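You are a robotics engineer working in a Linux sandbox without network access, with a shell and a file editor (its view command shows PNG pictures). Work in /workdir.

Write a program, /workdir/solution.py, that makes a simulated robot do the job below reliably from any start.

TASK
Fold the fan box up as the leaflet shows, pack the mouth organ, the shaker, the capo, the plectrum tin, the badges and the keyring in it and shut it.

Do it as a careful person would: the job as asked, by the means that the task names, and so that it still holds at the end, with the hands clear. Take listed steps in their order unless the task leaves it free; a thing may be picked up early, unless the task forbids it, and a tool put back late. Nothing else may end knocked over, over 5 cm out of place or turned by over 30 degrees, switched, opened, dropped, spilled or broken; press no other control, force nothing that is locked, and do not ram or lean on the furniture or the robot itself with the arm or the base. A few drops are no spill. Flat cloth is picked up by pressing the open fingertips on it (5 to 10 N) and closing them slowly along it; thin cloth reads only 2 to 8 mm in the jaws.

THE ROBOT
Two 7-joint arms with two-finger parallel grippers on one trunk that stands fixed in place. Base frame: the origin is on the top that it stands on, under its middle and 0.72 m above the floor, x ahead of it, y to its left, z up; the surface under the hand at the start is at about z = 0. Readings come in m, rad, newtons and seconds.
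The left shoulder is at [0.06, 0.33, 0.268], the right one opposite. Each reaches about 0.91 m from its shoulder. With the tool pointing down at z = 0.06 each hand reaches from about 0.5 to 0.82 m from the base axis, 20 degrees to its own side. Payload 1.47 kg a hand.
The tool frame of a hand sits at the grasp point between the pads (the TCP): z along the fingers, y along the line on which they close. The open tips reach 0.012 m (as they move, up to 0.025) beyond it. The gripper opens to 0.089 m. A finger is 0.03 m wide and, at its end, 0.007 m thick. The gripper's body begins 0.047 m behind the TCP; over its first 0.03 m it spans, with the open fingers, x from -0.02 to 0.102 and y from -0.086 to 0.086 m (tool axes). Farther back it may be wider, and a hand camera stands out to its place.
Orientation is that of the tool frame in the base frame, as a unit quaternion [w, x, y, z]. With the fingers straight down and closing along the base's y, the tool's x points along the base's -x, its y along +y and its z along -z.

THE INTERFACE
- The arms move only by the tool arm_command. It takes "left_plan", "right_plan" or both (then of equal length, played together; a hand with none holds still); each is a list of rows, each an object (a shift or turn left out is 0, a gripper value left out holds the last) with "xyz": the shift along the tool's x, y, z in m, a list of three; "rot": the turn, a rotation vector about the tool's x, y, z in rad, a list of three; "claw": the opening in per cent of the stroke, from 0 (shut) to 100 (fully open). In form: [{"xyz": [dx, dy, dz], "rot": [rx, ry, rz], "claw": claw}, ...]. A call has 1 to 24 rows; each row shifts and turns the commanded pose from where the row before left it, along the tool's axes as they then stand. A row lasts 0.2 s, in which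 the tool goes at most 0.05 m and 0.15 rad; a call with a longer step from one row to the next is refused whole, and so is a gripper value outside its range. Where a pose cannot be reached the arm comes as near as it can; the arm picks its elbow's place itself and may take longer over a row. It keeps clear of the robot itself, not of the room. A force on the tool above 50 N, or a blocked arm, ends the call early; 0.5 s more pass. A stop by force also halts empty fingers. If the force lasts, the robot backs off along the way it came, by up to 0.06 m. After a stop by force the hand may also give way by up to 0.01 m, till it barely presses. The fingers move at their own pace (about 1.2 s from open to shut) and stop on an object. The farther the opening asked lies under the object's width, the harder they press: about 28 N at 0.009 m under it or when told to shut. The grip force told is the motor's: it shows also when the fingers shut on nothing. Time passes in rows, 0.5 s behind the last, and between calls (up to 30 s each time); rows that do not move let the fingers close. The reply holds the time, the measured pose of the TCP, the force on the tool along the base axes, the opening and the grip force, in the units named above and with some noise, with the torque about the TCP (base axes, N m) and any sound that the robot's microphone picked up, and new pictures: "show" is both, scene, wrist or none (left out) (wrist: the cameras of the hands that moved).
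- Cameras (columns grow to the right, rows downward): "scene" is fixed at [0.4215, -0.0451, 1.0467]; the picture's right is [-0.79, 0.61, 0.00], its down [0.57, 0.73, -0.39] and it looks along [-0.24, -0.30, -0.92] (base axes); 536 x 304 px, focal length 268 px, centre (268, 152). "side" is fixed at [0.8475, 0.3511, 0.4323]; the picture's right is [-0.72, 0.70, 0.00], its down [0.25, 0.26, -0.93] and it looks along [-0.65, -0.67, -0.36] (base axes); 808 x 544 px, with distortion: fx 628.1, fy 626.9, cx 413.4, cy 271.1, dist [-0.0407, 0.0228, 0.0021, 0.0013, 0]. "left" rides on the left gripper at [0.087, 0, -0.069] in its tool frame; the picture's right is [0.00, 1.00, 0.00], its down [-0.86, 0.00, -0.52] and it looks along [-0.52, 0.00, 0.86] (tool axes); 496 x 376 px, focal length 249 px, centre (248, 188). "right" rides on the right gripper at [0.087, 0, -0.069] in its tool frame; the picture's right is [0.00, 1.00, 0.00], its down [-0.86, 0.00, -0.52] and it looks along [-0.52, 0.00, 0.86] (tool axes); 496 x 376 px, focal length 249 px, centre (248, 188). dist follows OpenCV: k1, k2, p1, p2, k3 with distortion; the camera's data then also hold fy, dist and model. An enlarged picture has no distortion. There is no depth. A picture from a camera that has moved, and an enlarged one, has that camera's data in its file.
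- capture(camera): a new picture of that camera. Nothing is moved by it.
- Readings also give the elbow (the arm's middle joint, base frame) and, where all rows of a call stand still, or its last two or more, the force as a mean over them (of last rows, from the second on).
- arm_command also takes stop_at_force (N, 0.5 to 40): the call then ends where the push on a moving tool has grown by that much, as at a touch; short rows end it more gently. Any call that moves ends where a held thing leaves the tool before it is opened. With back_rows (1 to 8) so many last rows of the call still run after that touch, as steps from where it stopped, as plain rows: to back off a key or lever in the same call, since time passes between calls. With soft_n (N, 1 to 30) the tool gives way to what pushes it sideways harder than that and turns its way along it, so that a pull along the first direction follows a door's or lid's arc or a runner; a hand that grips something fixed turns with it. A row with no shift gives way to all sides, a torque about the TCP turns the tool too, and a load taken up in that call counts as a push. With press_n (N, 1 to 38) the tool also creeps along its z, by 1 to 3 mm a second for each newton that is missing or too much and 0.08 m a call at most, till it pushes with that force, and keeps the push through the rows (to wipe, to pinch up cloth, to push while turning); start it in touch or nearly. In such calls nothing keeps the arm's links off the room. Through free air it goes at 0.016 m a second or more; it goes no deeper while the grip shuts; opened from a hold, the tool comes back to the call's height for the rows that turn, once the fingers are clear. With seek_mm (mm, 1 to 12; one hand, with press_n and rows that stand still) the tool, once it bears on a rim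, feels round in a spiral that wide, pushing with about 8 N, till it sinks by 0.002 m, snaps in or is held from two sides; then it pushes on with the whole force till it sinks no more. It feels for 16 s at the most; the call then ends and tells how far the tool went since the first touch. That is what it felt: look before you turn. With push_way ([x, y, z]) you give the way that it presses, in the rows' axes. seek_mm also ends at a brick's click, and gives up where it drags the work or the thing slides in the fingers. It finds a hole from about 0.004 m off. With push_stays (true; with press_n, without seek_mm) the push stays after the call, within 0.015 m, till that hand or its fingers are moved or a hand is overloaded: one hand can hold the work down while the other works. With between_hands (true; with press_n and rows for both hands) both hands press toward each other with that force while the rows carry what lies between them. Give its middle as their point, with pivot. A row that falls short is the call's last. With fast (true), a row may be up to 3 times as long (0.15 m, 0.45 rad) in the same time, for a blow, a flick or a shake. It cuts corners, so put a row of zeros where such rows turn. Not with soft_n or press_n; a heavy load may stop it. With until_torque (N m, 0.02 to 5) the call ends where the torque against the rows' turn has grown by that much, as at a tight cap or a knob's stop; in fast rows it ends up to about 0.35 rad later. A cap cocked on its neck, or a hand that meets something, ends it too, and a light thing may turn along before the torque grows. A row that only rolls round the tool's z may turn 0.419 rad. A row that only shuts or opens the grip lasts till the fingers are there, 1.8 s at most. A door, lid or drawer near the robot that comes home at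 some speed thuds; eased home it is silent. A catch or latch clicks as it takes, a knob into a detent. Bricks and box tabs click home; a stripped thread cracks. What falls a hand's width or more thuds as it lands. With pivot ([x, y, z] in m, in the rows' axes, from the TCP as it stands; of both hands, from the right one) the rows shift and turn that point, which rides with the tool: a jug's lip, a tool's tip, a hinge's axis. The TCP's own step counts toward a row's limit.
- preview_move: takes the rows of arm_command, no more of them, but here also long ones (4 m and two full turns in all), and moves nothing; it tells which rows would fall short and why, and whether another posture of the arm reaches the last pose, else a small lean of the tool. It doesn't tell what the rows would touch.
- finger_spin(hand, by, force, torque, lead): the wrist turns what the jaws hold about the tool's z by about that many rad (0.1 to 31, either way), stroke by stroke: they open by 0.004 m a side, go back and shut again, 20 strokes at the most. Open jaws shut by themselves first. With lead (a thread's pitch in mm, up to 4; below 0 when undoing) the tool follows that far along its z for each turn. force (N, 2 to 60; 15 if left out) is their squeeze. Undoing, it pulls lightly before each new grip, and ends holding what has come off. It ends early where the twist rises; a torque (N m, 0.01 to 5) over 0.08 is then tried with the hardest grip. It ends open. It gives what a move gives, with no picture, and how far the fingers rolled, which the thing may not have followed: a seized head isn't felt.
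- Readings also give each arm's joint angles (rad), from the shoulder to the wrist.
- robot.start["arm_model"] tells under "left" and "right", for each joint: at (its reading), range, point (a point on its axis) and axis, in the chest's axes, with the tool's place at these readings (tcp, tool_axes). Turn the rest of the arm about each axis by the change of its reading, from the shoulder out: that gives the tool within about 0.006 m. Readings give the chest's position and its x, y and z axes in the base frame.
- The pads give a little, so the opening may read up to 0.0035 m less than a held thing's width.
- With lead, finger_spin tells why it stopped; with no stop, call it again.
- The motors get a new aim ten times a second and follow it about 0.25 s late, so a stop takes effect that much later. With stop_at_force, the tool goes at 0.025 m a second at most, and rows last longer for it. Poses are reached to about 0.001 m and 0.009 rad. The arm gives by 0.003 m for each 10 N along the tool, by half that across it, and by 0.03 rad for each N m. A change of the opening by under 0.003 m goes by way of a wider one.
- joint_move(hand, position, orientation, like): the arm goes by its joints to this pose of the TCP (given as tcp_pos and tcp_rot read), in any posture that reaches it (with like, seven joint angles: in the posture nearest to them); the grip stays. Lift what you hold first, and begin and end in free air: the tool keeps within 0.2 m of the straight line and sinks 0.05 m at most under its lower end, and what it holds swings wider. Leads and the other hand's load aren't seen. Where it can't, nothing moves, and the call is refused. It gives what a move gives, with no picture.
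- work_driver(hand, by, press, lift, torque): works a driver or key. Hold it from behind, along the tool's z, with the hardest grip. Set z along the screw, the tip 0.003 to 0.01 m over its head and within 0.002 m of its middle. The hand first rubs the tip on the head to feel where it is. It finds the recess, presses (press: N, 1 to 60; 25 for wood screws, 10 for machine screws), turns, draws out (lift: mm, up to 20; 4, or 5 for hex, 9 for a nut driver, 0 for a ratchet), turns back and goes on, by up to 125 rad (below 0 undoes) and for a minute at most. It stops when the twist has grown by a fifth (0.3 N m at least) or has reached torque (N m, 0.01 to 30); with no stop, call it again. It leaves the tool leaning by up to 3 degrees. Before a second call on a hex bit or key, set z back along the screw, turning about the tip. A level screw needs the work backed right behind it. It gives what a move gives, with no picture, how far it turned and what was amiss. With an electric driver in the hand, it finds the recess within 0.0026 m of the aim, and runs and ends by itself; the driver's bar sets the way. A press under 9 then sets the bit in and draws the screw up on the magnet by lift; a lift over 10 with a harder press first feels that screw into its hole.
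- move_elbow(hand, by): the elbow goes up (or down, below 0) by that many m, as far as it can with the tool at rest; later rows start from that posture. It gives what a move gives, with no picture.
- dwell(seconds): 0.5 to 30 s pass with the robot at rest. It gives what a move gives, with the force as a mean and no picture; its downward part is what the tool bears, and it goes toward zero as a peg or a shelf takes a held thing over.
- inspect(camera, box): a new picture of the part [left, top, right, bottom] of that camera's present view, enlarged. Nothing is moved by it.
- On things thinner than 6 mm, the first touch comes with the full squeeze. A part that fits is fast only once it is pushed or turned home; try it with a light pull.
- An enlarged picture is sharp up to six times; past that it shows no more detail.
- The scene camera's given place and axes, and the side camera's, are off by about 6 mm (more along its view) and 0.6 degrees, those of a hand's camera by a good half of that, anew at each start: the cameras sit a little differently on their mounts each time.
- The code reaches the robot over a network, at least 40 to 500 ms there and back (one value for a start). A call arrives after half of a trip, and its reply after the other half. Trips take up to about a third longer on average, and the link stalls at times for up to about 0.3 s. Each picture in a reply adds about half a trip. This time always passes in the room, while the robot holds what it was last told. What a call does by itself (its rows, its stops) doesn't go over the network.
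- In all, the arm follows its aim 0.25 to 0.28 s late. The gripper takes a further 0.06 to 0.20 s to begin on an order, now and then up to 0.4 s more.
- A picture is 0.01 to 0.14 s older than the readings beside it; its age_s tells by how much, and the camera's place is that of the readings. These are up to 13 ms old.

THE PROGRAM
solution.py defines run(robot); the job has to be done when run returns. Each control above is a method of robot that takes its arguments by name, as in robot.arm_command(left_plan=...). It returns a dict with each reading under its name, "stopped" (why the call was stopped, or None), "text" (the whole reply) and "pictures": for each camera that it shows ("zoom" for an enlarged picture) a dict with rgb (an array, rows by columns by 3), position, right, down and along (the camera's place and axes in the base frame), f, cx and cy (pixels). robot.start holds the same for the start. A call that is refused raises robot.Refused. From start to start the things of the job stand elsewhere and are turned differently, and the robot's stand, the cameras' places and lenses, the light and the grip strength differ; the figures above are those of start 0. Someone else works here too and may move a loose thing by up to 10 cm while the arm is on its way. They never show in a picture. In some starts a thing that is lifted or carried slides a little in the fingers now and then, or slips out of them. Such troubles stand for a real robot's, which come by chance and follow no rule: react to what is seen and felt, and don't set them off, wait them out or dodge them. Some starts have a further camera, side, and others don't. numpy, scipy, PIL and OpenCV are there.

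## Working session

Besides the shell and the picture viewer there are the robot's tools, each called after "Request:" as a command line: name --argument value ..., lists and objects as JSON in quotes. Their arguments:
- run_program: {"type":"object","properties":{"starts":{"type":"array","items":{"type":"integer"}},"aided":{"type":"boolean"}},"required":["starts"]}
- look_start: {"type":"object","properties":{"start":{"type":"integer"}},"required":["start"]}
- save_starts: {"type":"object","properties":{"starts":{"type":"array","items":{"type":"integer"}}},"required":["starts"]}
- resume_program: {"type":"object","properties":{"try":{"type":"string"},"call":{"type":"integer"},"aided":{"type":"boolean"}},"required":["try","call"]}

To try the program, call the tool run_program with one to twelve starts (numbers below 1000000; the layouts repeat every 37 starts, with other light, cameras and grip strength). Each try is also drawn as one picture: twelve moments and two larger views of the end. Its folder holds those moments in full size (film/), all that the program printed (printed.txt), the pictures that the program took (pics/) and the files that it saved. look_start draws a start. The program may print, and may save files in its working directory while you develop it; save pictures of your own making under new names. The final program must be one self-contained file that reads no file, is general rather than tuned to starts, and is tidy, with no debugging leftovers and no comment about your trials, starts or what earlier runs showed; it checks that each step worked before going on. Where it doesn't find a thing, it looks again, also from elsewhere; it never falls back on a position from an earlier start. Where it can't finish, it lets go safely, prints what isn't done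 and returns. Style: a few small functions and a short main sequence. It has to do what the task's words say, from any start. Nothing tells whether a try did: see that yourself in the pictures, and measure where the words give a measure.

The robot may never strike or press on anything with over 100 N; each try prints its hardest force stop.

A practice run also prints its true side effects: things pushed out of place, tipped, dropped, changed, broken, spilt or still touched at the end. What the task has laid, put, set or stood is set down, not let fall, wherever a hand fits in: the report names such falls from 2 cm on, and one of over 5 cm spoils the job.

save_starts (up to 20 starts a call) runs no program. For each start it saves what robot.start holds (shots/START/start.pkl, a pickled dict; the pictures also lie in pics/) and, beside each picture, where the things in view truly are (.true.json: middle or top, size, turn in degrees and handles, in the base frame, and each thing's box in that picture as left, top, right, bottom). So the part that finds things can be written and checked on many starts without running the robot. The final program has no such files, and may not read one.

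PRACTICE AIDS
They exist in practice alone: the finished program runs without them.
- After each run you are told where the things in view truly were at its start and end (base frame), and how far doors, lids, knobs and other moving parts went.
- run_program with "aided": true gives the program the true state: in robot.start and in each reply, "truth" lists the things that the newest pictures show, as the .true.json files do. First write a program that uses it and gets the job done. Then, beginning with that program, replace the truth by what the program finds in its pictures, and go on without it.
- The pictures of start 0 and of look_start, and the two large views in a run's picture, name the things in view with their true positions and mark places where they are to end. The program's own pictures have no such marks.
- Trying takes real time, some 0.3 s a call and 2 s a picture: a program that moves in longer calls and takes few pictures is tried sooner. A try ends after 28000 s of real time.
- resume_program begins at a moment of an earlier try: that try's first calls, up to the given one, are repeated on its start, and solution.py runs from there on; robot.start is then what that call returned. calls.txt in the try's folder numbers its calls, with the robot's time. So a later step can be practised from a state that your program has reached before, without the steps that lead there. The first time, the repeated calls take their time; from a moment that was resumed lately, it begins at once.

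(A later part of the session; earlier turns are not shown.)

```bash
cd /workdir && cat dev/desk.py dev/bench.py
```

```text
# ---------------------------------------------------------------- seeing the desk and the things on it

WOOD, GREY = np.array([0.27, -0.43]), np.array([0.06, -0.08])
Item = namedtuple('Item', 'name size corner chroma slot')
ITEMS = [Item('mouth organ', (0.104, 0.03, 0.022), 0.001, (0.9, -0.22), (-0.055, 0.028, 90)),
         Item('shaker', (0.07, 0.034, 0.02), 0.005, (0.39, -0.45), (-0.002, -0.037, 90)),
         Item('capo', (0.074, 0.032, 0.017), 0.001, (0.13, -0.14), (-0.003, 0.043, 90)),
         Item('plectrum tin', (0.06, 0.035, 0.016), 0.005, (0.27, -1.05), (0.05, -0.038, 0)),
         Item('badges', (0.048, 0.048, 0.018), 0.024, (0.62, -0.62), (0.05, 0.03, 0)),
         Item('keyring', (0.046, 0.038, 0.019), 0.001, (0.11, -0.14), (-0.055, -0.052, 90))]
BOARD = (0.25, 0.21, 0.008)


def chroma(colour):
    return colour[..., ::2] - colour[..., 1:2]


def colour_cast(views, box):
    """How the wood round the flat blank looks to a camera, against how it looks in plain light."""
    ring = box.placed(EDGES + 0.02 * NORMALS, EDGE_PANEL)[None]
    return np.median(np.vstack([chroma(sample(view.colour, pixels))[view.sees(pixels) & (sample(view.teal, pixels) < 0)]
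                                for view in views for pixels in [view.project(ring)]]), 0) - WOOD


def edge_turns(image):
    """For each pixel, the way its edge runs, as cosine and sine of twice the angle; weak edges count less."""
    dx, dy = (np.atleast_3d(cv2.Sobel(image, cv2.CV_32F, *order)) / 8 for order in ((1, 0), (0, 1)))
    return np.stack([(dx * dx - dy * dy).sum(2), (2 * dx * dy).sum(2)], 2) / ((dx * dx + dy * dy).sum(2, keepdims=True) + 0.005)


def rectangle(size, corner, yaw, steps):
    """How deep the points of a square grid lie in a rectangle with round corners."""
    beyond = abs(grid(steps, steps) @ turn(Z, yaw))[..., :2] - np.array(size[:2]) / 2 + corner
    return corner - np.linalg.norm(beyond.clip(0), axis=2) - beyond.max(2).clip(None, 0)


def mean_under(image, stencil):
    weight = np.linalg.norm(np.atleast_3d(stencil), axis=2).sum()
    return cv2.matchTemplate(image.astype(np.float32), (stencil / weight).astype(np.float32), cv2.TM_CCORR)


def best_match(scores, points):
    """The highest of the scores, which are given for each turn, and the frame at which it is reached."""
    yaw = max(scores, key=lambda yaw: scores[yaw].max())
    i, j = np.add(np.unravel_index(scores[yaw].argmax(), scores[yaw].shape), (len(points) - len(scores[yaw])) // 2)
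    return scores[yaw].max(), Frame(*points[i, j, :2], yaw)


def find_item(view, item, near, reach, bottom, cell=0.0015):
    """How well, and where within reach of the point near, the item's outline and colour fit the view best."""
    k = int(np.hypot(*item.size[:2]) / 2 / cell) + 3
    inner, outer = (np.arange(-n, n + 1) * cell for n in (k, k + int(reach / cell)))
    points = grid(near[0] + outer, near[1] + outer, bottom + item.size[2])
    pixels = view.project(points)
    colour, clear, tint = sample(view.colour, pixels), view.sees(pixels), item.chroma - GREY
    seen = chroma(cv2.blur(colour, (2, 2))) - view.lens.cast - GREY
    off = seen - np.clip(seen @ tint / (tint @ tint), 0.6, 1.4)[..., None] * tint
    edges, alike = edge_turns(colour) * clear[..., None], np.exp(-np.sum(off ** 2, 2) / (0.015 + 0.03 * tint @ tint)) * clear
    scores = {}
    for yaw in range(0, 180 if item.size[0] > item.size[1] else 1, 3):
        depth = rectangle(item.size, item.corner, yaw, inner) / cell
        rim = edge_turns(depth.astype(np.float32)) * np.exp(-2.2 * depth ** 2)[..., None]
        scores[yaw] = mean_under(edges, rim) * (0.3 + 0.7 * mean_under(alike, abs(depth - 3) < 1.7))
    return best_match(scores, points)


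def find_board(wood, other):
    """A patch of the board's size with wood all round it."""
    depths = {yaw: rectangle(BOARD, 0, yaw, np.arange(-36, 37) * CELL) for yaw in range(0, 180, 3)}
    score, board = best_match({yaw: mean_under(other, depth > 0) * mean_under(wood, abs(depth + 0.012) < 0.008)
                               for yaw, depth in depths.items()}, DESK)
    if score < 0.4:
        raise Trouble('the board with the gifts is not to be seen')
    return board


def signed_distance(mask):
    """How deep each cell lies in the mask; below zero outside it."""
    inside, outside = (cv2.distanceTransform(m.astype(np.uint8), cv2.DIST_L2, 5) for m in (mask, ~mask))
    return CELL * (np.minimum(inside, 200) - np.minimum(outside, 200))


def patches(mask, narrowest, area):
    """The outlines, in cells, of the mask's larger parts."""
    solid = cv2.morphologyEx(mask.astype(np.uint8), cv2.MORPH_OPEN, np.ones([round(narrowest / CELL)] * 2, np.uint8))
    return [c for c in cv2.findContours(solid, cv2.RETR_EXTERNAL, cv2.CHAIN_APPROX_NONE)[0] if cv2.contourArea(c) * CELL ** 2 > area]


def filled(outlines):
    return cv2.drawContours(np.zeros(DESK.shape[:2], np.uint8), outlines, -1, 1, cv2.FILLED) > 0


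class Desk:
    """How deep each spot lies in the desk's top, in the gift board, and in the board or a standing leaflet."""

    def __init__(self, views, box):
        seen, light = np.zeros(DESK.shape[:2], bool), np.zeros(DESK.shape[:2])
        for view in views:
            pixels = view.project(DESK)
            colour = sample(cv2.blur(view.colour, (3, 3)), pixels)
            wood = np.linalg.norm(chroma(colour) - view.lens.cast - WOOD, axis=2) < 0.15
            seen |= view.sees(pixels)
            light = np.maximum(light, view.sees(pixels) * wood * np.exp(colour[..., 1]))
        lit = filled(patches(light > 0.45 * np.percentile(light[light > 0], 75), 0.025, 0.03))
        rows, columns = (np.flatnonzero(lit.sum(axis) * CELL > 0.08) for axis in (1, 0))
        top = np.zeros_like(lit)
        top[rows[0]:rows[-1] + 1, columns[0]:columns[-1] + 1] = True
        other = seen & (light == 0) & (cdist(DESK.reshape(-1, 3), box.points()[::2]).min(1).reshape(seen.shape) > 0.02)
        board = find_board(light > 0, other)
        self.top, self.middle_of_board = signed_distance(top), board.c
        self.board = signed_distance((abs(board.local(DESK)) < np.array(BOARD) / 2).all(2))
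        sheets = filled([cv2.convexHull(c) for c in patches(other & (self.top > 0.015) & (self.board < -0.03), 0.02, 0.008)])
        self.taken = np.maximum(self.board, signed_distance(sheets))
        feet = [DESK[i, j] for outline in patches(sheets, CELL, 0) for j, i in outline[::6, 0]]
        self.sheet_balls = np.array([[x + z / 2, y, z, 0.02] for x, y, _ in feet if 0.1 < x < 0.62
                                     for z in np.arange(0.02, 0.28, 0.04)]).reshape(-1, 4)
        self.board_balls = np.array([[*p, 0.033] for p in DESK[::7, ::7][self.board[::7, ::7] > 0.01]])

    @staticmethod
    def depth(field, points):
        """How deep the points lie in the top, the board or what is taken."""
        cells = np.round((np.asarray(points) - DESK[0, 0])[..., :2] / CELL).astype(int).clip(0, np.array(field.shape) - 1)
        return field[cells[..., 0], cells[..., 1]]


# ---------------------------------------------------------------- looking and making room

LENS = np.array([0.087, 0, -0.069])
ROOM, LEAST_ROOM = 0.015, 0.007
Step = namedtuple('Step', 'name panel plan act done choices', defaults=((),))


class Job:
    """Ways for the working hand, each a list of strokes, poses for the holding hand, and what speaks against each pair."""

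    def __init__(self, ways, holds=(), costs=0.0):
        self.ways, self.holds, self.costs = ways, holds, costs + np.zeros((len(ways), max(len(holds), 1)))


def view_poses(target, eye, o=None):
    """Poses of a hand whose camera looks from eye, clear of the fingers, at the target."""
    ray = unit(target - eye)
    aim = Rotation.from_rotvec(np.cross(ray, Z)).as_matrix()
    turns = [aim @ down(side, -side, 22) for side in (turn(Z, heading) @ X for heading in range(0, 360, 30))]
    return [Pose(eye - R @ LENS, R, o) for R in turns]


def alone(poses):
    return [[pose._replace(o=OPEN)] for pose in poses]


class Bench:
    """The robot at the desk, with what it knows of the desk, the box and the gifts."""

    def __init__(self, robot):
        self.arms, self.box, self.desk, self.places = Arms(robot), Box(0, 0, 0), None, {}
        self.planner, self.pressed = self.arms.planner, set()
        self.lenses = {hand: Lens(np.zeros(6), np.zeros(2)) for hand in HANDS}

    def picture(self, hand):
        robot = [MAST] + [part for h in HANDS for part in (self.arms.balls(h), self.planner.arms[h].column(0.07))]
        return View(self.arms.call('capture', camera=hand)['pictures'][hand], self.lenses[hand], np.vstack(robot))

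    def view_from_above(self, target, height, hands=HANDS):
        poses = [pose for d in (0, 0.06) for pose in view_poses(target, target + [d, 0, height], OPEN)]
        plan = self.planner.alone(alone(poses), np.repeat([0, 0.005], 12), hands)
        self.arms.travel(plan.hand, poses[plan.index], plan.q)
        return self.picture(plan.hand)

    def overview(self, x):
        views = []
        for hand, side in zip(HANDS, (1, -1)):
            views += [self.view_from_above(np.array([x, side * y, 0]), 0.5, [hand]) for y in (0.58, 0.33, 0.05)]
            self.arms.park(hand)
        return views

    def views_of_box(self, avoid=()):
        """One picture from either hand, with the box lengthwise in it, and turned away from the views to avoid."""
        middle = self.box.points().mean(0) * [1, 1, 0]
        above = np.array([max(middle[0], 0.2), middle[1], self.arms.height + 0.18])
        sides = [[pose for d in (0, 0.08) for pose in view_poses(middle, above + [d, y, 0])] for y in (0.14, -0.14)]
        costs = [np.array([0.01 * abs(pose.R[:, 1] @ self.box.R[:, 0]) + 0.02 * tilt(pose) for pose in poses]) for poses in sides]
        for view, poses, cost in zip(avoid, sides, costs):
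            cost += [0.01 * pose.R[:, 1] @ view.picture['right'] for pose in poses]
        plans = self.planner.together(*map(alone, sides), np.add.outer(*costs))
        for hand in HANDS:
            self.arms.rise(hand)
        for plan, poses in zip(plans, sides):
            self.arms.travel(plan.hand, poses[plan.index], plan.q)
        return [self.picture(plan.hand) for plan in plans]

    def survey(self):
        """Finds the flat box, learns from it how the cameras sit and tint, and maps the desk."""
        for hand in HANDS:
            self.arms.shift(hand, (0.38 - self.arms.aim[hand].p[2]) * Z, step=0.04)
        for hand in HANDS:
            self.arms.park(hand)
        views = []
        for x in (0.28, 0.4, 0.2):
            views += self.overview(x)
            self.box = find_box(views, self.box)
            if agreement(views, self.box, 6) > 0.6:
                break
        else:
            raise Trouble('the flat box is not to be seen')
        self.arms.height = 0.2
        near = self.views_of_box()
        views += near + self.views_of_box(near)
        self.box = fit(views, self.box, mounts=[lens.mount for lens in self.lenses.values()], reaches=(12, 8, 4, 2, 2))
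        for lens in self.lenses.values():
            lens.cast[:] = colour_cast([view for view in views if view.lens is lens], self.box)
        self.desk = Desk(views, self.box)
        self.know(self.box)

    def know(self, box):
        self.box, self.arms.height = box, max(0.15, box.points()[:, 2].max() + 0.07)
        self.planner.things = np.vstack([self.desk.sheet_balls, self.desk.board_balls])

    def look(self, choices=()):
        """Finds the box again: first where it ought to be, then anywhere in view, then all over the desk."""
        views = self.views_of_box()
        box = find_folds(views, self.box, choices)
        for wide in (False, True):
            if agreement(views, box) < 0.6:
                views = views + self.overview(0.3) if wide else views
                box = max(box, find_folds(views, find_box(views, self.box), choices), key=partial(support, views))
        if agreement(views, box) < 0.45:
            raise Trouble('the box is not to be seen')
        self.know(box)

    def check(self, hand, reach):
        """Makes sure that the box is still where it was."""
        if agreement([self.picture(hand)], self.box, reach) < 0.35:
            raise Trouble('the box has been moved')

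    def approach(self, plan, pose, other_holds=False):
        """Brings the hand down to the pose, with a look at the box before and after."""
        self.arms.over(plan, pose, other_holds)
        self.check(plan.hand, 5)
        self.arms.lower(plan.hand, pose)
        self.check(plan.hand, 10)

    def plan(self, job, frame):
        """The working and the holding hand's plans for a job, were the box at this frame."""
        paths = [[frame.pose(pose) for pose in outline(way)] for way in job.ways]
        costs = np.array([0.03 * tilt(path[1]) + self.at_brink(path[2]) for path in paths])
        if not job.holds:
            return self.planner.alone(paths, costs + job.costs[:, 0]), None
        holds = [frame.pose(pose) for pose in job.holds]
        loose = self.desk.depth(self.desk.top, [pose.p for pose in holds]) < 0.025
        awry = np.array([0.03 * tilt(pose) + 0.025 * abs(pose.R[2, 1]) for pose in holds])
        return self.planner.together(paths, [[lifted(pose), pose] for pose in holds], job.costs + np.add.outer(costs, loose + awry))

    def at_brink(self, pose):
        """Whether a fingertip that is set on the desk might catch on its edge."""
        tips = pose.p + np.array([[0, side * pose.o / 2, tip(pose.o)] for side in (1, -1)]) @ pose.R.T
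        lowest = tips[tips[:, 2].argmin()]
        return bool(lowest[2] < 0.012 and -0.02 < self.desk.depth(self.desk.top, lowest) < 0.025)

    def leeway(self, frame):
        """How far the box at this frame is from tipping off the desk, from other things, and from the robot's feet."""
        points = frame.point(self.box.local(self.box.points()[::3]))
        corners = self.desk.depth(self.desk.top, frame.point(PANELS['floor'].corners))
        middles = self.desk.depth(self.desk.top, [frame.c, points.mean(0)])
        feet = cdist(points[:, :2], [(0, 0)] + [arm.foot[:2] for arm in self.planner.arms.values()]).min(0) - (0.045, 0.065, 0.065)
        return np.array([min(corners.min() + 0.04, middles.min() - 0.045), -self.desk.depth(self.desk.taken, points).max() - 0.012, feet.min()])

    def station(self, steps, patience):
        """The place to which the box can be slid that leaves the arms most room for all these steps, and that room."""
        grips, now = slide_grips(self.box), np.minimum(self.leeway(self.box) - (0.003, 0.003, 0.015), 0)
        frames = [Frame(x, y, self.box.yaw + turned) for x in np.arange(0.18, 0.41, 0.02) for y in np.arange(-0.28, 0.29, 0.04)
                  for turned in (range(-110, 111, 10) if walls(self.box) else [0])]
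        focus = np.mean([PANELS[step.panel].hinge for step in steps], 0) * 0.7
        frames.sort(key=lambda f: np.linalg.norm((f.point(focus) - 0.35 * X) * (1, 0.5, 0)) + 0.3 * apart(f, self.box))
        tried = []
        for frame in frames:
            if any(apart(frame, other) < 0.045 - room for room, other in tried) or self.leeway(frame).min() < 0:
                continue
            if all((self.leeway(between) >= now).all() for between in self.box.toward(frame, 9)[1:-1]):
                room = 1.0
                for plan in [step.plan for step in steps] + [lambda bench, goal: plan_slide(bench, grips, goal)]:
                    room = min(room, plan(self, frame)[0].room) if room > 0 else room
                tried.append((max(room, 0), frame))
                if room > 0.02 or len(tried) > patience:
                    break
        return max(tried, key=lambda t: t[0], default=(0, None))

    def make_room(self, steps, room):
        """Slides the box to where there is more room for the first step, if it can be also for the next ones; tells whether it did."""
        for some, patience, needed in ((steps[:3], 15, ROOM), (steps[:1], 60, max(room + 0.004, LEAST_ROOM))):
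            better, goal = self.station(some, patience)
            if better > needed:
                slide(self, slide_grips(self.box), goal)
                return True
        if room < LEAST_ROOM:
            raise Trouble('there is no place at which the arms have room for the %s' % steps[0].name)
        return False


def apart(frame, other):
    return np.linalg.norm(frame.c - other.c) + 0.003 * abs(frame.yaw - other.yaw)


def outline(way):
    """The few poses by which a way, a list of strokes, is judged."""
    return [lifted(way[0][0])] + [pose for stroke in way for pose in stroke[::max(1, (len(stroke) - 1) // 4)]]


def walls(box):
    """The walls that stand upright enough to be taken hold of."""
    return [name for name in ('right side', 'left side', 'front wall') if box[name] > (82 if name == 'front wall' else 70)]


def wall_grips(names):
    return [Pose(PANELS[name].hinge - 0.003 * (name == 'front wall') * out + 0.052 * Z, turn(out, slant) @ down(camera * np.cross(Z, out)), 0.05)
            for name in names for out in [PANELS[name].out] for camera in (1, -1) for slant in (0, -20, 20)]


def slide_grips(box):
    """The box is moved by a wall or, while it has none, by fingertips pressed on the middle of the blank."""
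    return wall_grips(walls(box)) or holds([(0, 0.06)], X, np.ones((1, 3)))


def plan_slide(bench, grips, goal):
    paths = [[frame.pose(grip) for frame in bench.box.toward(goal, 13)] for grip in grips]
    plan = bench.planner.alone([outline([path]) for path in paths], 0.03 * np.array([tilt(grip) for grip in grips]))
    return plan, paths[plan.index]


def slide(bench, grips, goal):
    arms, (plan, path) = bench.arms, plan_slide(bench, grips, goal)
    arms.park(other_hand(plan.hand))
    bench.approach(plan, lifted(path[0], 0.04))
    if walls(bench.box):
        with arms.pinching(plan.hand, path[0].o):
            arms.go(plan.hand, [pose._replace(o=0) for pose in path[1:]])
    else:
        arms.press(plan.hand, path[0], -10 * Z)
        arms.shift(plan.hand, goal.c - bench.box.c, step=0.008)
    bench.box = bench.box.at(goal)
```

```bash
cd /workdir && cat dev/fold.py
```

```text
# ---------------------------------------------------------------- folding

RIM = np.array([[sx * 0.092, y, 0.048] for sx in (1, -1) for y in np.arange(-0.14, 0.141, 0.02)]
               + [[sx * 0.0925, y, 0.04] for sx in (1, -1) for y in np.arange(0.18, 0.31, 0.02)]
               + [[sx * x, sy * 0.088, 0.047] for sx in (1, -1) for sy in (1, -1) for x in (0.045, 0.065, 0.085)])


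def standing(folds):
    """Points of the card that stand off the desk when it is folded so."""
    points = Box(0, 0, 0).folded(folds).points()
    return points[points[:, 2] > 0.025]


def clears(pose, upright):
    """Whether the hand, but for its fingertips, stays off these points of upright card."""
    return gap(pose.p + HAND[2:, :3] @ pose.R.T, HAND[2:, 3], upright, 0.003) > 0


def holds(points, away, upright=RIM):
    """Poses of shut fingertips on the card at the points, leaning roughly away from the work."""
    leans = [(away, 12), (away, 30)] + [(turn(Z, a) @ away, 30) for a in (-90, -45, 45, 90)]
    poses = [tips_at(np.r_[point[:2], CARD], down(turn(Z, a) @ X, *lean))
             for point in points for a in (0, 90, 180, 270) for lean in leans]
    return [pose for pose in poses if clears(pose, upright)]


def hold_and_reach(bench, job, push=-14 * Z):
    """One hand holds the card down; the other comes to the start of its way, which is returned.
    Should the step have to be done again, another way and another hold are preferred."""
    arms, box, (work, hold) = bench.arms, bench.box, bench.plan(job, bench.box)
    way = [[box.pose(pose) for pose in stroke] for stroke in job.ways[work.index]]
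    job.costs[work.index] += 0.004
    if hold:
        job.costs[:, hold.index] += 0.004
        pose = box.pose(job.holds[hold.index])
        bench.approach(hold, lifted(pose, 0.04))
        arms.press(hold.hand, pose, box.R @ push)
    else:
        arms.park(other_hand(work.hand))
    bench.approach(work, way[0][0], other_holds=bool(hold))
    return work.hand, way


def round_crease(first, last, r, last_r=None, out=0.0, z=0.0):
    """Pairs of distance out from a crease and height, on an arc round it."""
    return [(r * cos(a) + out, r * sin(a) + z) for r, a in zip(np.linspace(r, last_r or r, 9), np.linspace(first, last, 9))]


def scoop_job(name, width, along, inside, bend, o=0.05, first=32):
    """A pad meets the edge of a flat panel, lifts it by friction and bends it upright. Then the shut
    fingertips lay it over and take it down by its free edge."""
    hinge, out = PANELS[name].hinge, PANELS[name].out
    lift = [((width - 0.008) * cos(a), (width - 0.008) * sin(a)) for a in range(0, first + 1, 8)]
    sweep = [(width + 0.011, 0.025)] + round_crease(70, 128, width - 0.011, out=0.009, z=0.001)
    sweep += [(width * cos(a) + 0.004, width * sin(a) - 0.0005) for a in (131, 141, 152, 163)]

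    def way(start, R):
        strokes = [[tips_at(start + out * d + Z * z, R, o, out) for d, z in stroke]
                   for stroke in ([(width + 0.009, 0.006), (width + 0.009, 0)], lift, bend)]
        return strokes + [[tips_at(start + out * d + Z * z, R) for d, z in sweep]] * name.endswith(('side', 'wing'))
    side = np.cross(Z, out)
    starts = [hinge + abs(side) * s for s in along]
    ways = [way(start, turn(out, slant) @ down(camera * side, out, 6)) for start in starts for camera in (1, -1) for slant in (0, -25, 25)]
    poses = [holds([start - out * d for d in inside], -out) for start in starts]
    in_line = np.equal.outer(np.arange(len(ways)) // 6, [k for k, some in enumerate(poses) for _ in some])
    slanted = np.arange(len(ways))[:, None] % 3 > 0
    return Job(ways, sum(poses, []), ~in_line + 0.006 * slanted)


def push_edge(arms, hand, start, pose, inward, newtons):
    """Sets the pad on the desk and pushes it against the card's edge; returns how far past the pose it had to go."""
    idle, extra = arms.force(hand), 0.0
    for sink in (0.0022, 0.0033, 0.0044):
        arms.go(hand, moved(start, -sink * Z), step=0.002, rest=2)
        if (arms.force(hand) - idle)[2] > 2:
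            break
    sink += 0.0002 * newtons * max(0, inward @ arms.to_shoulder(hand))
    for _ in range(4):
        arms.go(hand, moved(pose, inward * extra - sink * Z), step=0.004, rest=2)
        missing = newtons + (arms.force(hand) - idle) @ inward
        if missing < 2:
            break
        extra += min(missing / 1500, 0.005)
    return extra if missing < newtons / 2 else None


def lift_edge(arms, hand, hover, desk, lift, inward, newtons):
    """A first short lift leaves the edge off the desk, so that the pad can then take it from lower down."""
    for more in (0, 1, 3, 5):
        arms.settle(hand, hover)
        idle = arms.force(hand)
        extra = push_edge(arms, hand, desk, lift[0], inward, newtons + more)
        if extra is None:
            arms.shift(hand, 0.01 * Z)
            continue
        arms.go(hand, [moved(pose, inward * extra) for pose in lift[1:]], step=0.008, rest=2)
        lifting = (idle - arms.force(hand)) @ inward > 1.5
        arms.go(hand, [moved(lift[-1], -0.03 * inward), moved(hover, 0.02 * Z - 0.005 * inward)])
        if lifting:
            return extra
    raise Trouble('the pad slips off the edge of the card')


def lay_over(arms, hand, sweep, out):
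    """Card springs back by half, so the panel is bent as far as it goes."""
    arms.go(hand, [lifted(arms.aim[hand], 0.09), lifted(sweep[0], 0.09)._replace(o=None)])
    arms.shut(hand)
    arms.go(hand, sweep[:-4])
    arms.follow(hand, sweep[-4:], out)
    for _ in range(4):
        if arms.force(hand)[2] < 16:
            arms.shift(hand, -0.003 * Z + 0.001 * arms.to_shoulder(hand), step=0.003, rest=2)
    arms.go(hand, moved(sweep[-4], 0.03 * Z - 0.01 * out), step=0.012)


def scoop(bench, job, name, newtons=17):
    arms, angle, out = bench.arms, bench.box[name], PANELS[name].out
    hand, ((hover, desk), lift, bend, *sweep) = hold_and_reach(bench, job, newtons * (0.35 * out - 1.8 * Z))
    inward = bench.box.R @ -out
    if angle < 38 or not sweep:
        extra = lift_edge(arms, hand, hover, desk, lift, inward, newtons) if angle < 8 else 0.004
        arms.go(hand, hover)
        arms.go(hand, [desk, moved(bend[0], inward * extra / 2)], step=0.005)
        arms.go(hand, [moved(pose, inward * extra / 2) for pose in bend[1:]], step=0.015, rest=2)
        arms.go(hand, [bend[-2], bend[-3]])
    if sweep:
        lay_over(arms, hand, sweep[0], -inward)
    arms.rise(hand)


def against(point, push, R, off=0.0):
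    """Shut fingertips at the back of an upright panel through the point, to be pushed that way."""
    thick = abs(push @ R[:, 0]) * 0.015 + abs(push @ R[:, 1]) * 0.01 + max(0, -push @ R[:, 2]) * (0.052 - point[2])
    return tips_at(point - push * (thick + CARD / 2 + off), R)


def ear_job(name, first=-45, last=165, spots=(0.03, 0.115), upright=RIM):
    """Shut fingertips sweep an upright ear round its crease. They push low down and rise on the way,
    so that the side does not lean in and the ear's tip does not dig into the card under it."""
    sx, sy = np.sign(PANELS[name].hinge[:2])

    def at(R, angle, off=0.0):
        along, across = sy * Y * cos(angle) - sx * X * sin(angle), -sx * X * cos(angle) - sy * Y * sin(angle)
        return against(np.array([sx * 0.0965, sy * 0.088, np.interp(angle, (10, 80), (0.007, 0.013))]) + along * 0.04, across, R, off)
    turns = [down(turn(Z, a) @ X, *lean) for a in (0, 90, 180, 270)
             for lean in [(X, 0), (sx * X + sy * Y, 20)] + [(turn(Z, b) @ X, 20) for b in (0, 90, 180, 270)]]
    turns = np.array([R for R in turns if R[2, 0] > -0.1])
    ways = [[[at(R, first - 20, 0.006)] + [at(R, angle) for angle in np.linspace(first, last, 20)]] for R in turns]
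    overhang = 2 * (sx * turns[:, 0, 2] + 0.16 * abs(turns[:, 0, 1])).clip(0) + (sy * turns[:, 1, 2]).clip(0)
    points = [(-sx * x, -sy * y) for x in (-0.03, 0.03) for y in spots]
    return Job(ways, holds(points, unit([-0.5 * sx, -sy, 0]), upright), 0.025 * overhang[:, None] * (first < 0))


def fold_ear(bench, job, name):
    hand, (sweep,) = hold_and_reach(bench, job, -18 * Z)
    bench.arms.go(hand, sweep[1:], stop_at_force=12)
    bench.arms.go(hand, sweep[:-9:-2] + [sweep[8]])
    bench.arms.rise(hand)


def press_ear(bench, job, name):
    fold_ear(bench, job, name)
    bench.pressed.add(name)


def on_creases(start, lengths, angles, s, off):
    """The point s along the last panel and off outside it, in a chain of three creases from the floor's edge at start."""
    turned = np.cumsum([*angles, -90])
    y, z = np.array([*lengths, s, off]) @ np.column_stack([cos(turned), sin(turned)])
    return np.array([0, start + np.sign(start) * y, CARD / 2 + z])


def on_front(wall, rim, inner, s):
    return on_creases(-0.0915, (0.051, 0.0065), (wall, rim, inner), s, 0)


def on_lid(wall, lid, flap, s, off=0.0):
    return on_creases(0.0915, (0.051, 0.1731), (wall, lid, flap), s, off)


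def leaning(camera, slant, lean):
    """Fingers that close along the box's y, slanted toward its side and leaning toward its front."""
    return turn(X, lean) @ turn(Y, slant) @ down(camera * X)


def finger_at(point, side, R, o):
    """The pose with the tip of the finger toward the box's front (side -1) or back (side 1) at the point."""
    return Pose(point - R @ [0, side * np.sign(R[1, 1]) * o / 2, tip(o)], R, o)


def curl_job():
    """The fingers hold the inner wall and half the rim, and take the front wall and the rim through these angles."""
    states = ((42, 17), (36, 45), (30, 70), (26, 90), (24, 105))
    return Job([[[Pose(on_front(wall, rim, 0, tip(CARD) * cos(slant) + 0.014 * abs(sin(slant)) - 0.004), leaning(camera, slant, 90 - wall - rim), 0.07)
                  for wall, rim in states]] for camera in (1, -1) for slant in (0, -20, 20)])


def curl(bench, job, name):
    hand, (path,) = hold_and_reach(bench, job)
    with bench.arms.pinching(hand, 0.05):
        bench.arms.go(hand, [pose._replace(o=0) for pose in path[1:] + path[-2:0:-1]])
    bench.arms.rise(hand)


def square_job(name):
    return Job([[[moved(grip, -0.008 * Z)] * 2] for grip in wall_grips([name])])


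def square(bench, job, name):
    """A pinch leaves the side upright."""
    hand, ((grip, _),) = hold_and_reach(bench, job)
    with bench.arms.pinching(hand, grip.o):
        bench.pressed.add(name)
    bench.arms.rise(hand)


def lock_job():
    """The outer fingertip stands the wall up while the inner one rolls the inner wall over the ears and down."""
    reach = [(0.105, 0.035, 50, 0.05), (0.05, 0.04, 50, 0.05), (0.022, 0.045, 50, 0.05)]
    roll = [(0.004, 0.046 - 0.001 * k, 50 - 10 * k, 0.05 - 0.0036 * k) for k in range(6)]
    roll += [(0.003, z, 0, o) for z, o in ((0.037, 0.028), (0.033, 0.025), (0.028, 0.024), (0.022, 0.024), (0.016, 0.024))]
    pinch = [(0.009, 0.02, -10, 0.03), (0.009, 0.02, -10, 0.014)]
    ways = [[[finger_at(np.array([0, -0.0915 - d, z]), -1, leaning(camera, slant, lean), o) for d, z, lean, o in stroke]
             for stroke in (reach, roll, pinch)] for camera in (1, -1) for slant in (0, -12, 12)]
    return Job(ways, holds([(x, y) for x in (-0.03, 0.03) for y in (0.04, 0.115)], Y))


def lock(bench, job, name):
    """Rolls the front over the ears, pinches the inner wall home and presses the rim till the tabs click."""
    arms, box, (hand, (reach, roll, pinch)) = bench.arms, bench.box, hold_and_reach(bench, job)
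    if box.rolled():
        arms.go(hand, [lifted(reach[0], 0.12), lifted(pinch[0], 0.1)])
    else:
        arms.heard.clear()
        arms.go(hand, reach)
        arms.follow(hand, roll, box.R @ Y)
    arms.go(hand, pinch[0])
    arms.rise(other_hand(hand))
    arms.go(hand, [Pose((pinch[0].p + pinch[1].p) / 2, pinch[1].R, 0.02), pinch[1]], rest=2)
    with arms.pinching(hand, 0.03):
        rim = Pose(box.point([0, -0.086, 0.055]) - pinch[1].R[:, 2] * tip(0), pinch[1].R, 0)
    arms.go(hand, lifted(pinch[1], 0.1)._replace(o=0.03))
    arms.shut(hand)
    arms.press(hand, rim, -12 * Z)
    arms.rise(hand)


def back_job():
    """Held by its flap, the lid has its crease broken and then draws the back wall up."""
    states = [(0, 0, 0), (1, 12, 4), (2, 24, 8), (3, 36, 12), (15, 30, 12), (30, 24, 14), (45, 18, 18), (60, 15, 25),
              (72, 13, 31), (83, 12, 38), (92, 12, 44)]
    paths = [[Pose(on_lid(wall, lid, 90 + lean - wall - lid, 0.042), leaning(camera, slant, lean), 0) for wall, lid, lean in states]
             for camera in (1, -1) for slant in (0, -20, 20)]
    ways = [[[moved(path[0], 0.012 * Y)._replace(o=0.085)], path] for path in paths]
    raised = standing({**LOCKED, 'back wall': 90, 'lid': 18, 'flap': 45, 'right wing': 100, 'left wing': 100})
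    return Job(ways, holds([(x, y) for x in (-0.03, 0, 0.03) for y in (-0.02, 0.005, 0.03)], -Y, raised))


def raise_back(bench, job, name):
    arms, (hand, (_, path)) = bench.arms, hold_and_reach(bench, job, -20 * Z)
    arms.go(hand, path[0]._replace(o=0.03), step=0.003)
    arms.height = 0.29
    with arms.pinching(hand, 0.085):
        arms.go(hand, path[1:], step=0.012, rest=2)
        arms.go(hand, path[-2:5:-1], step=0.02)
    arms.rise(hand)
```

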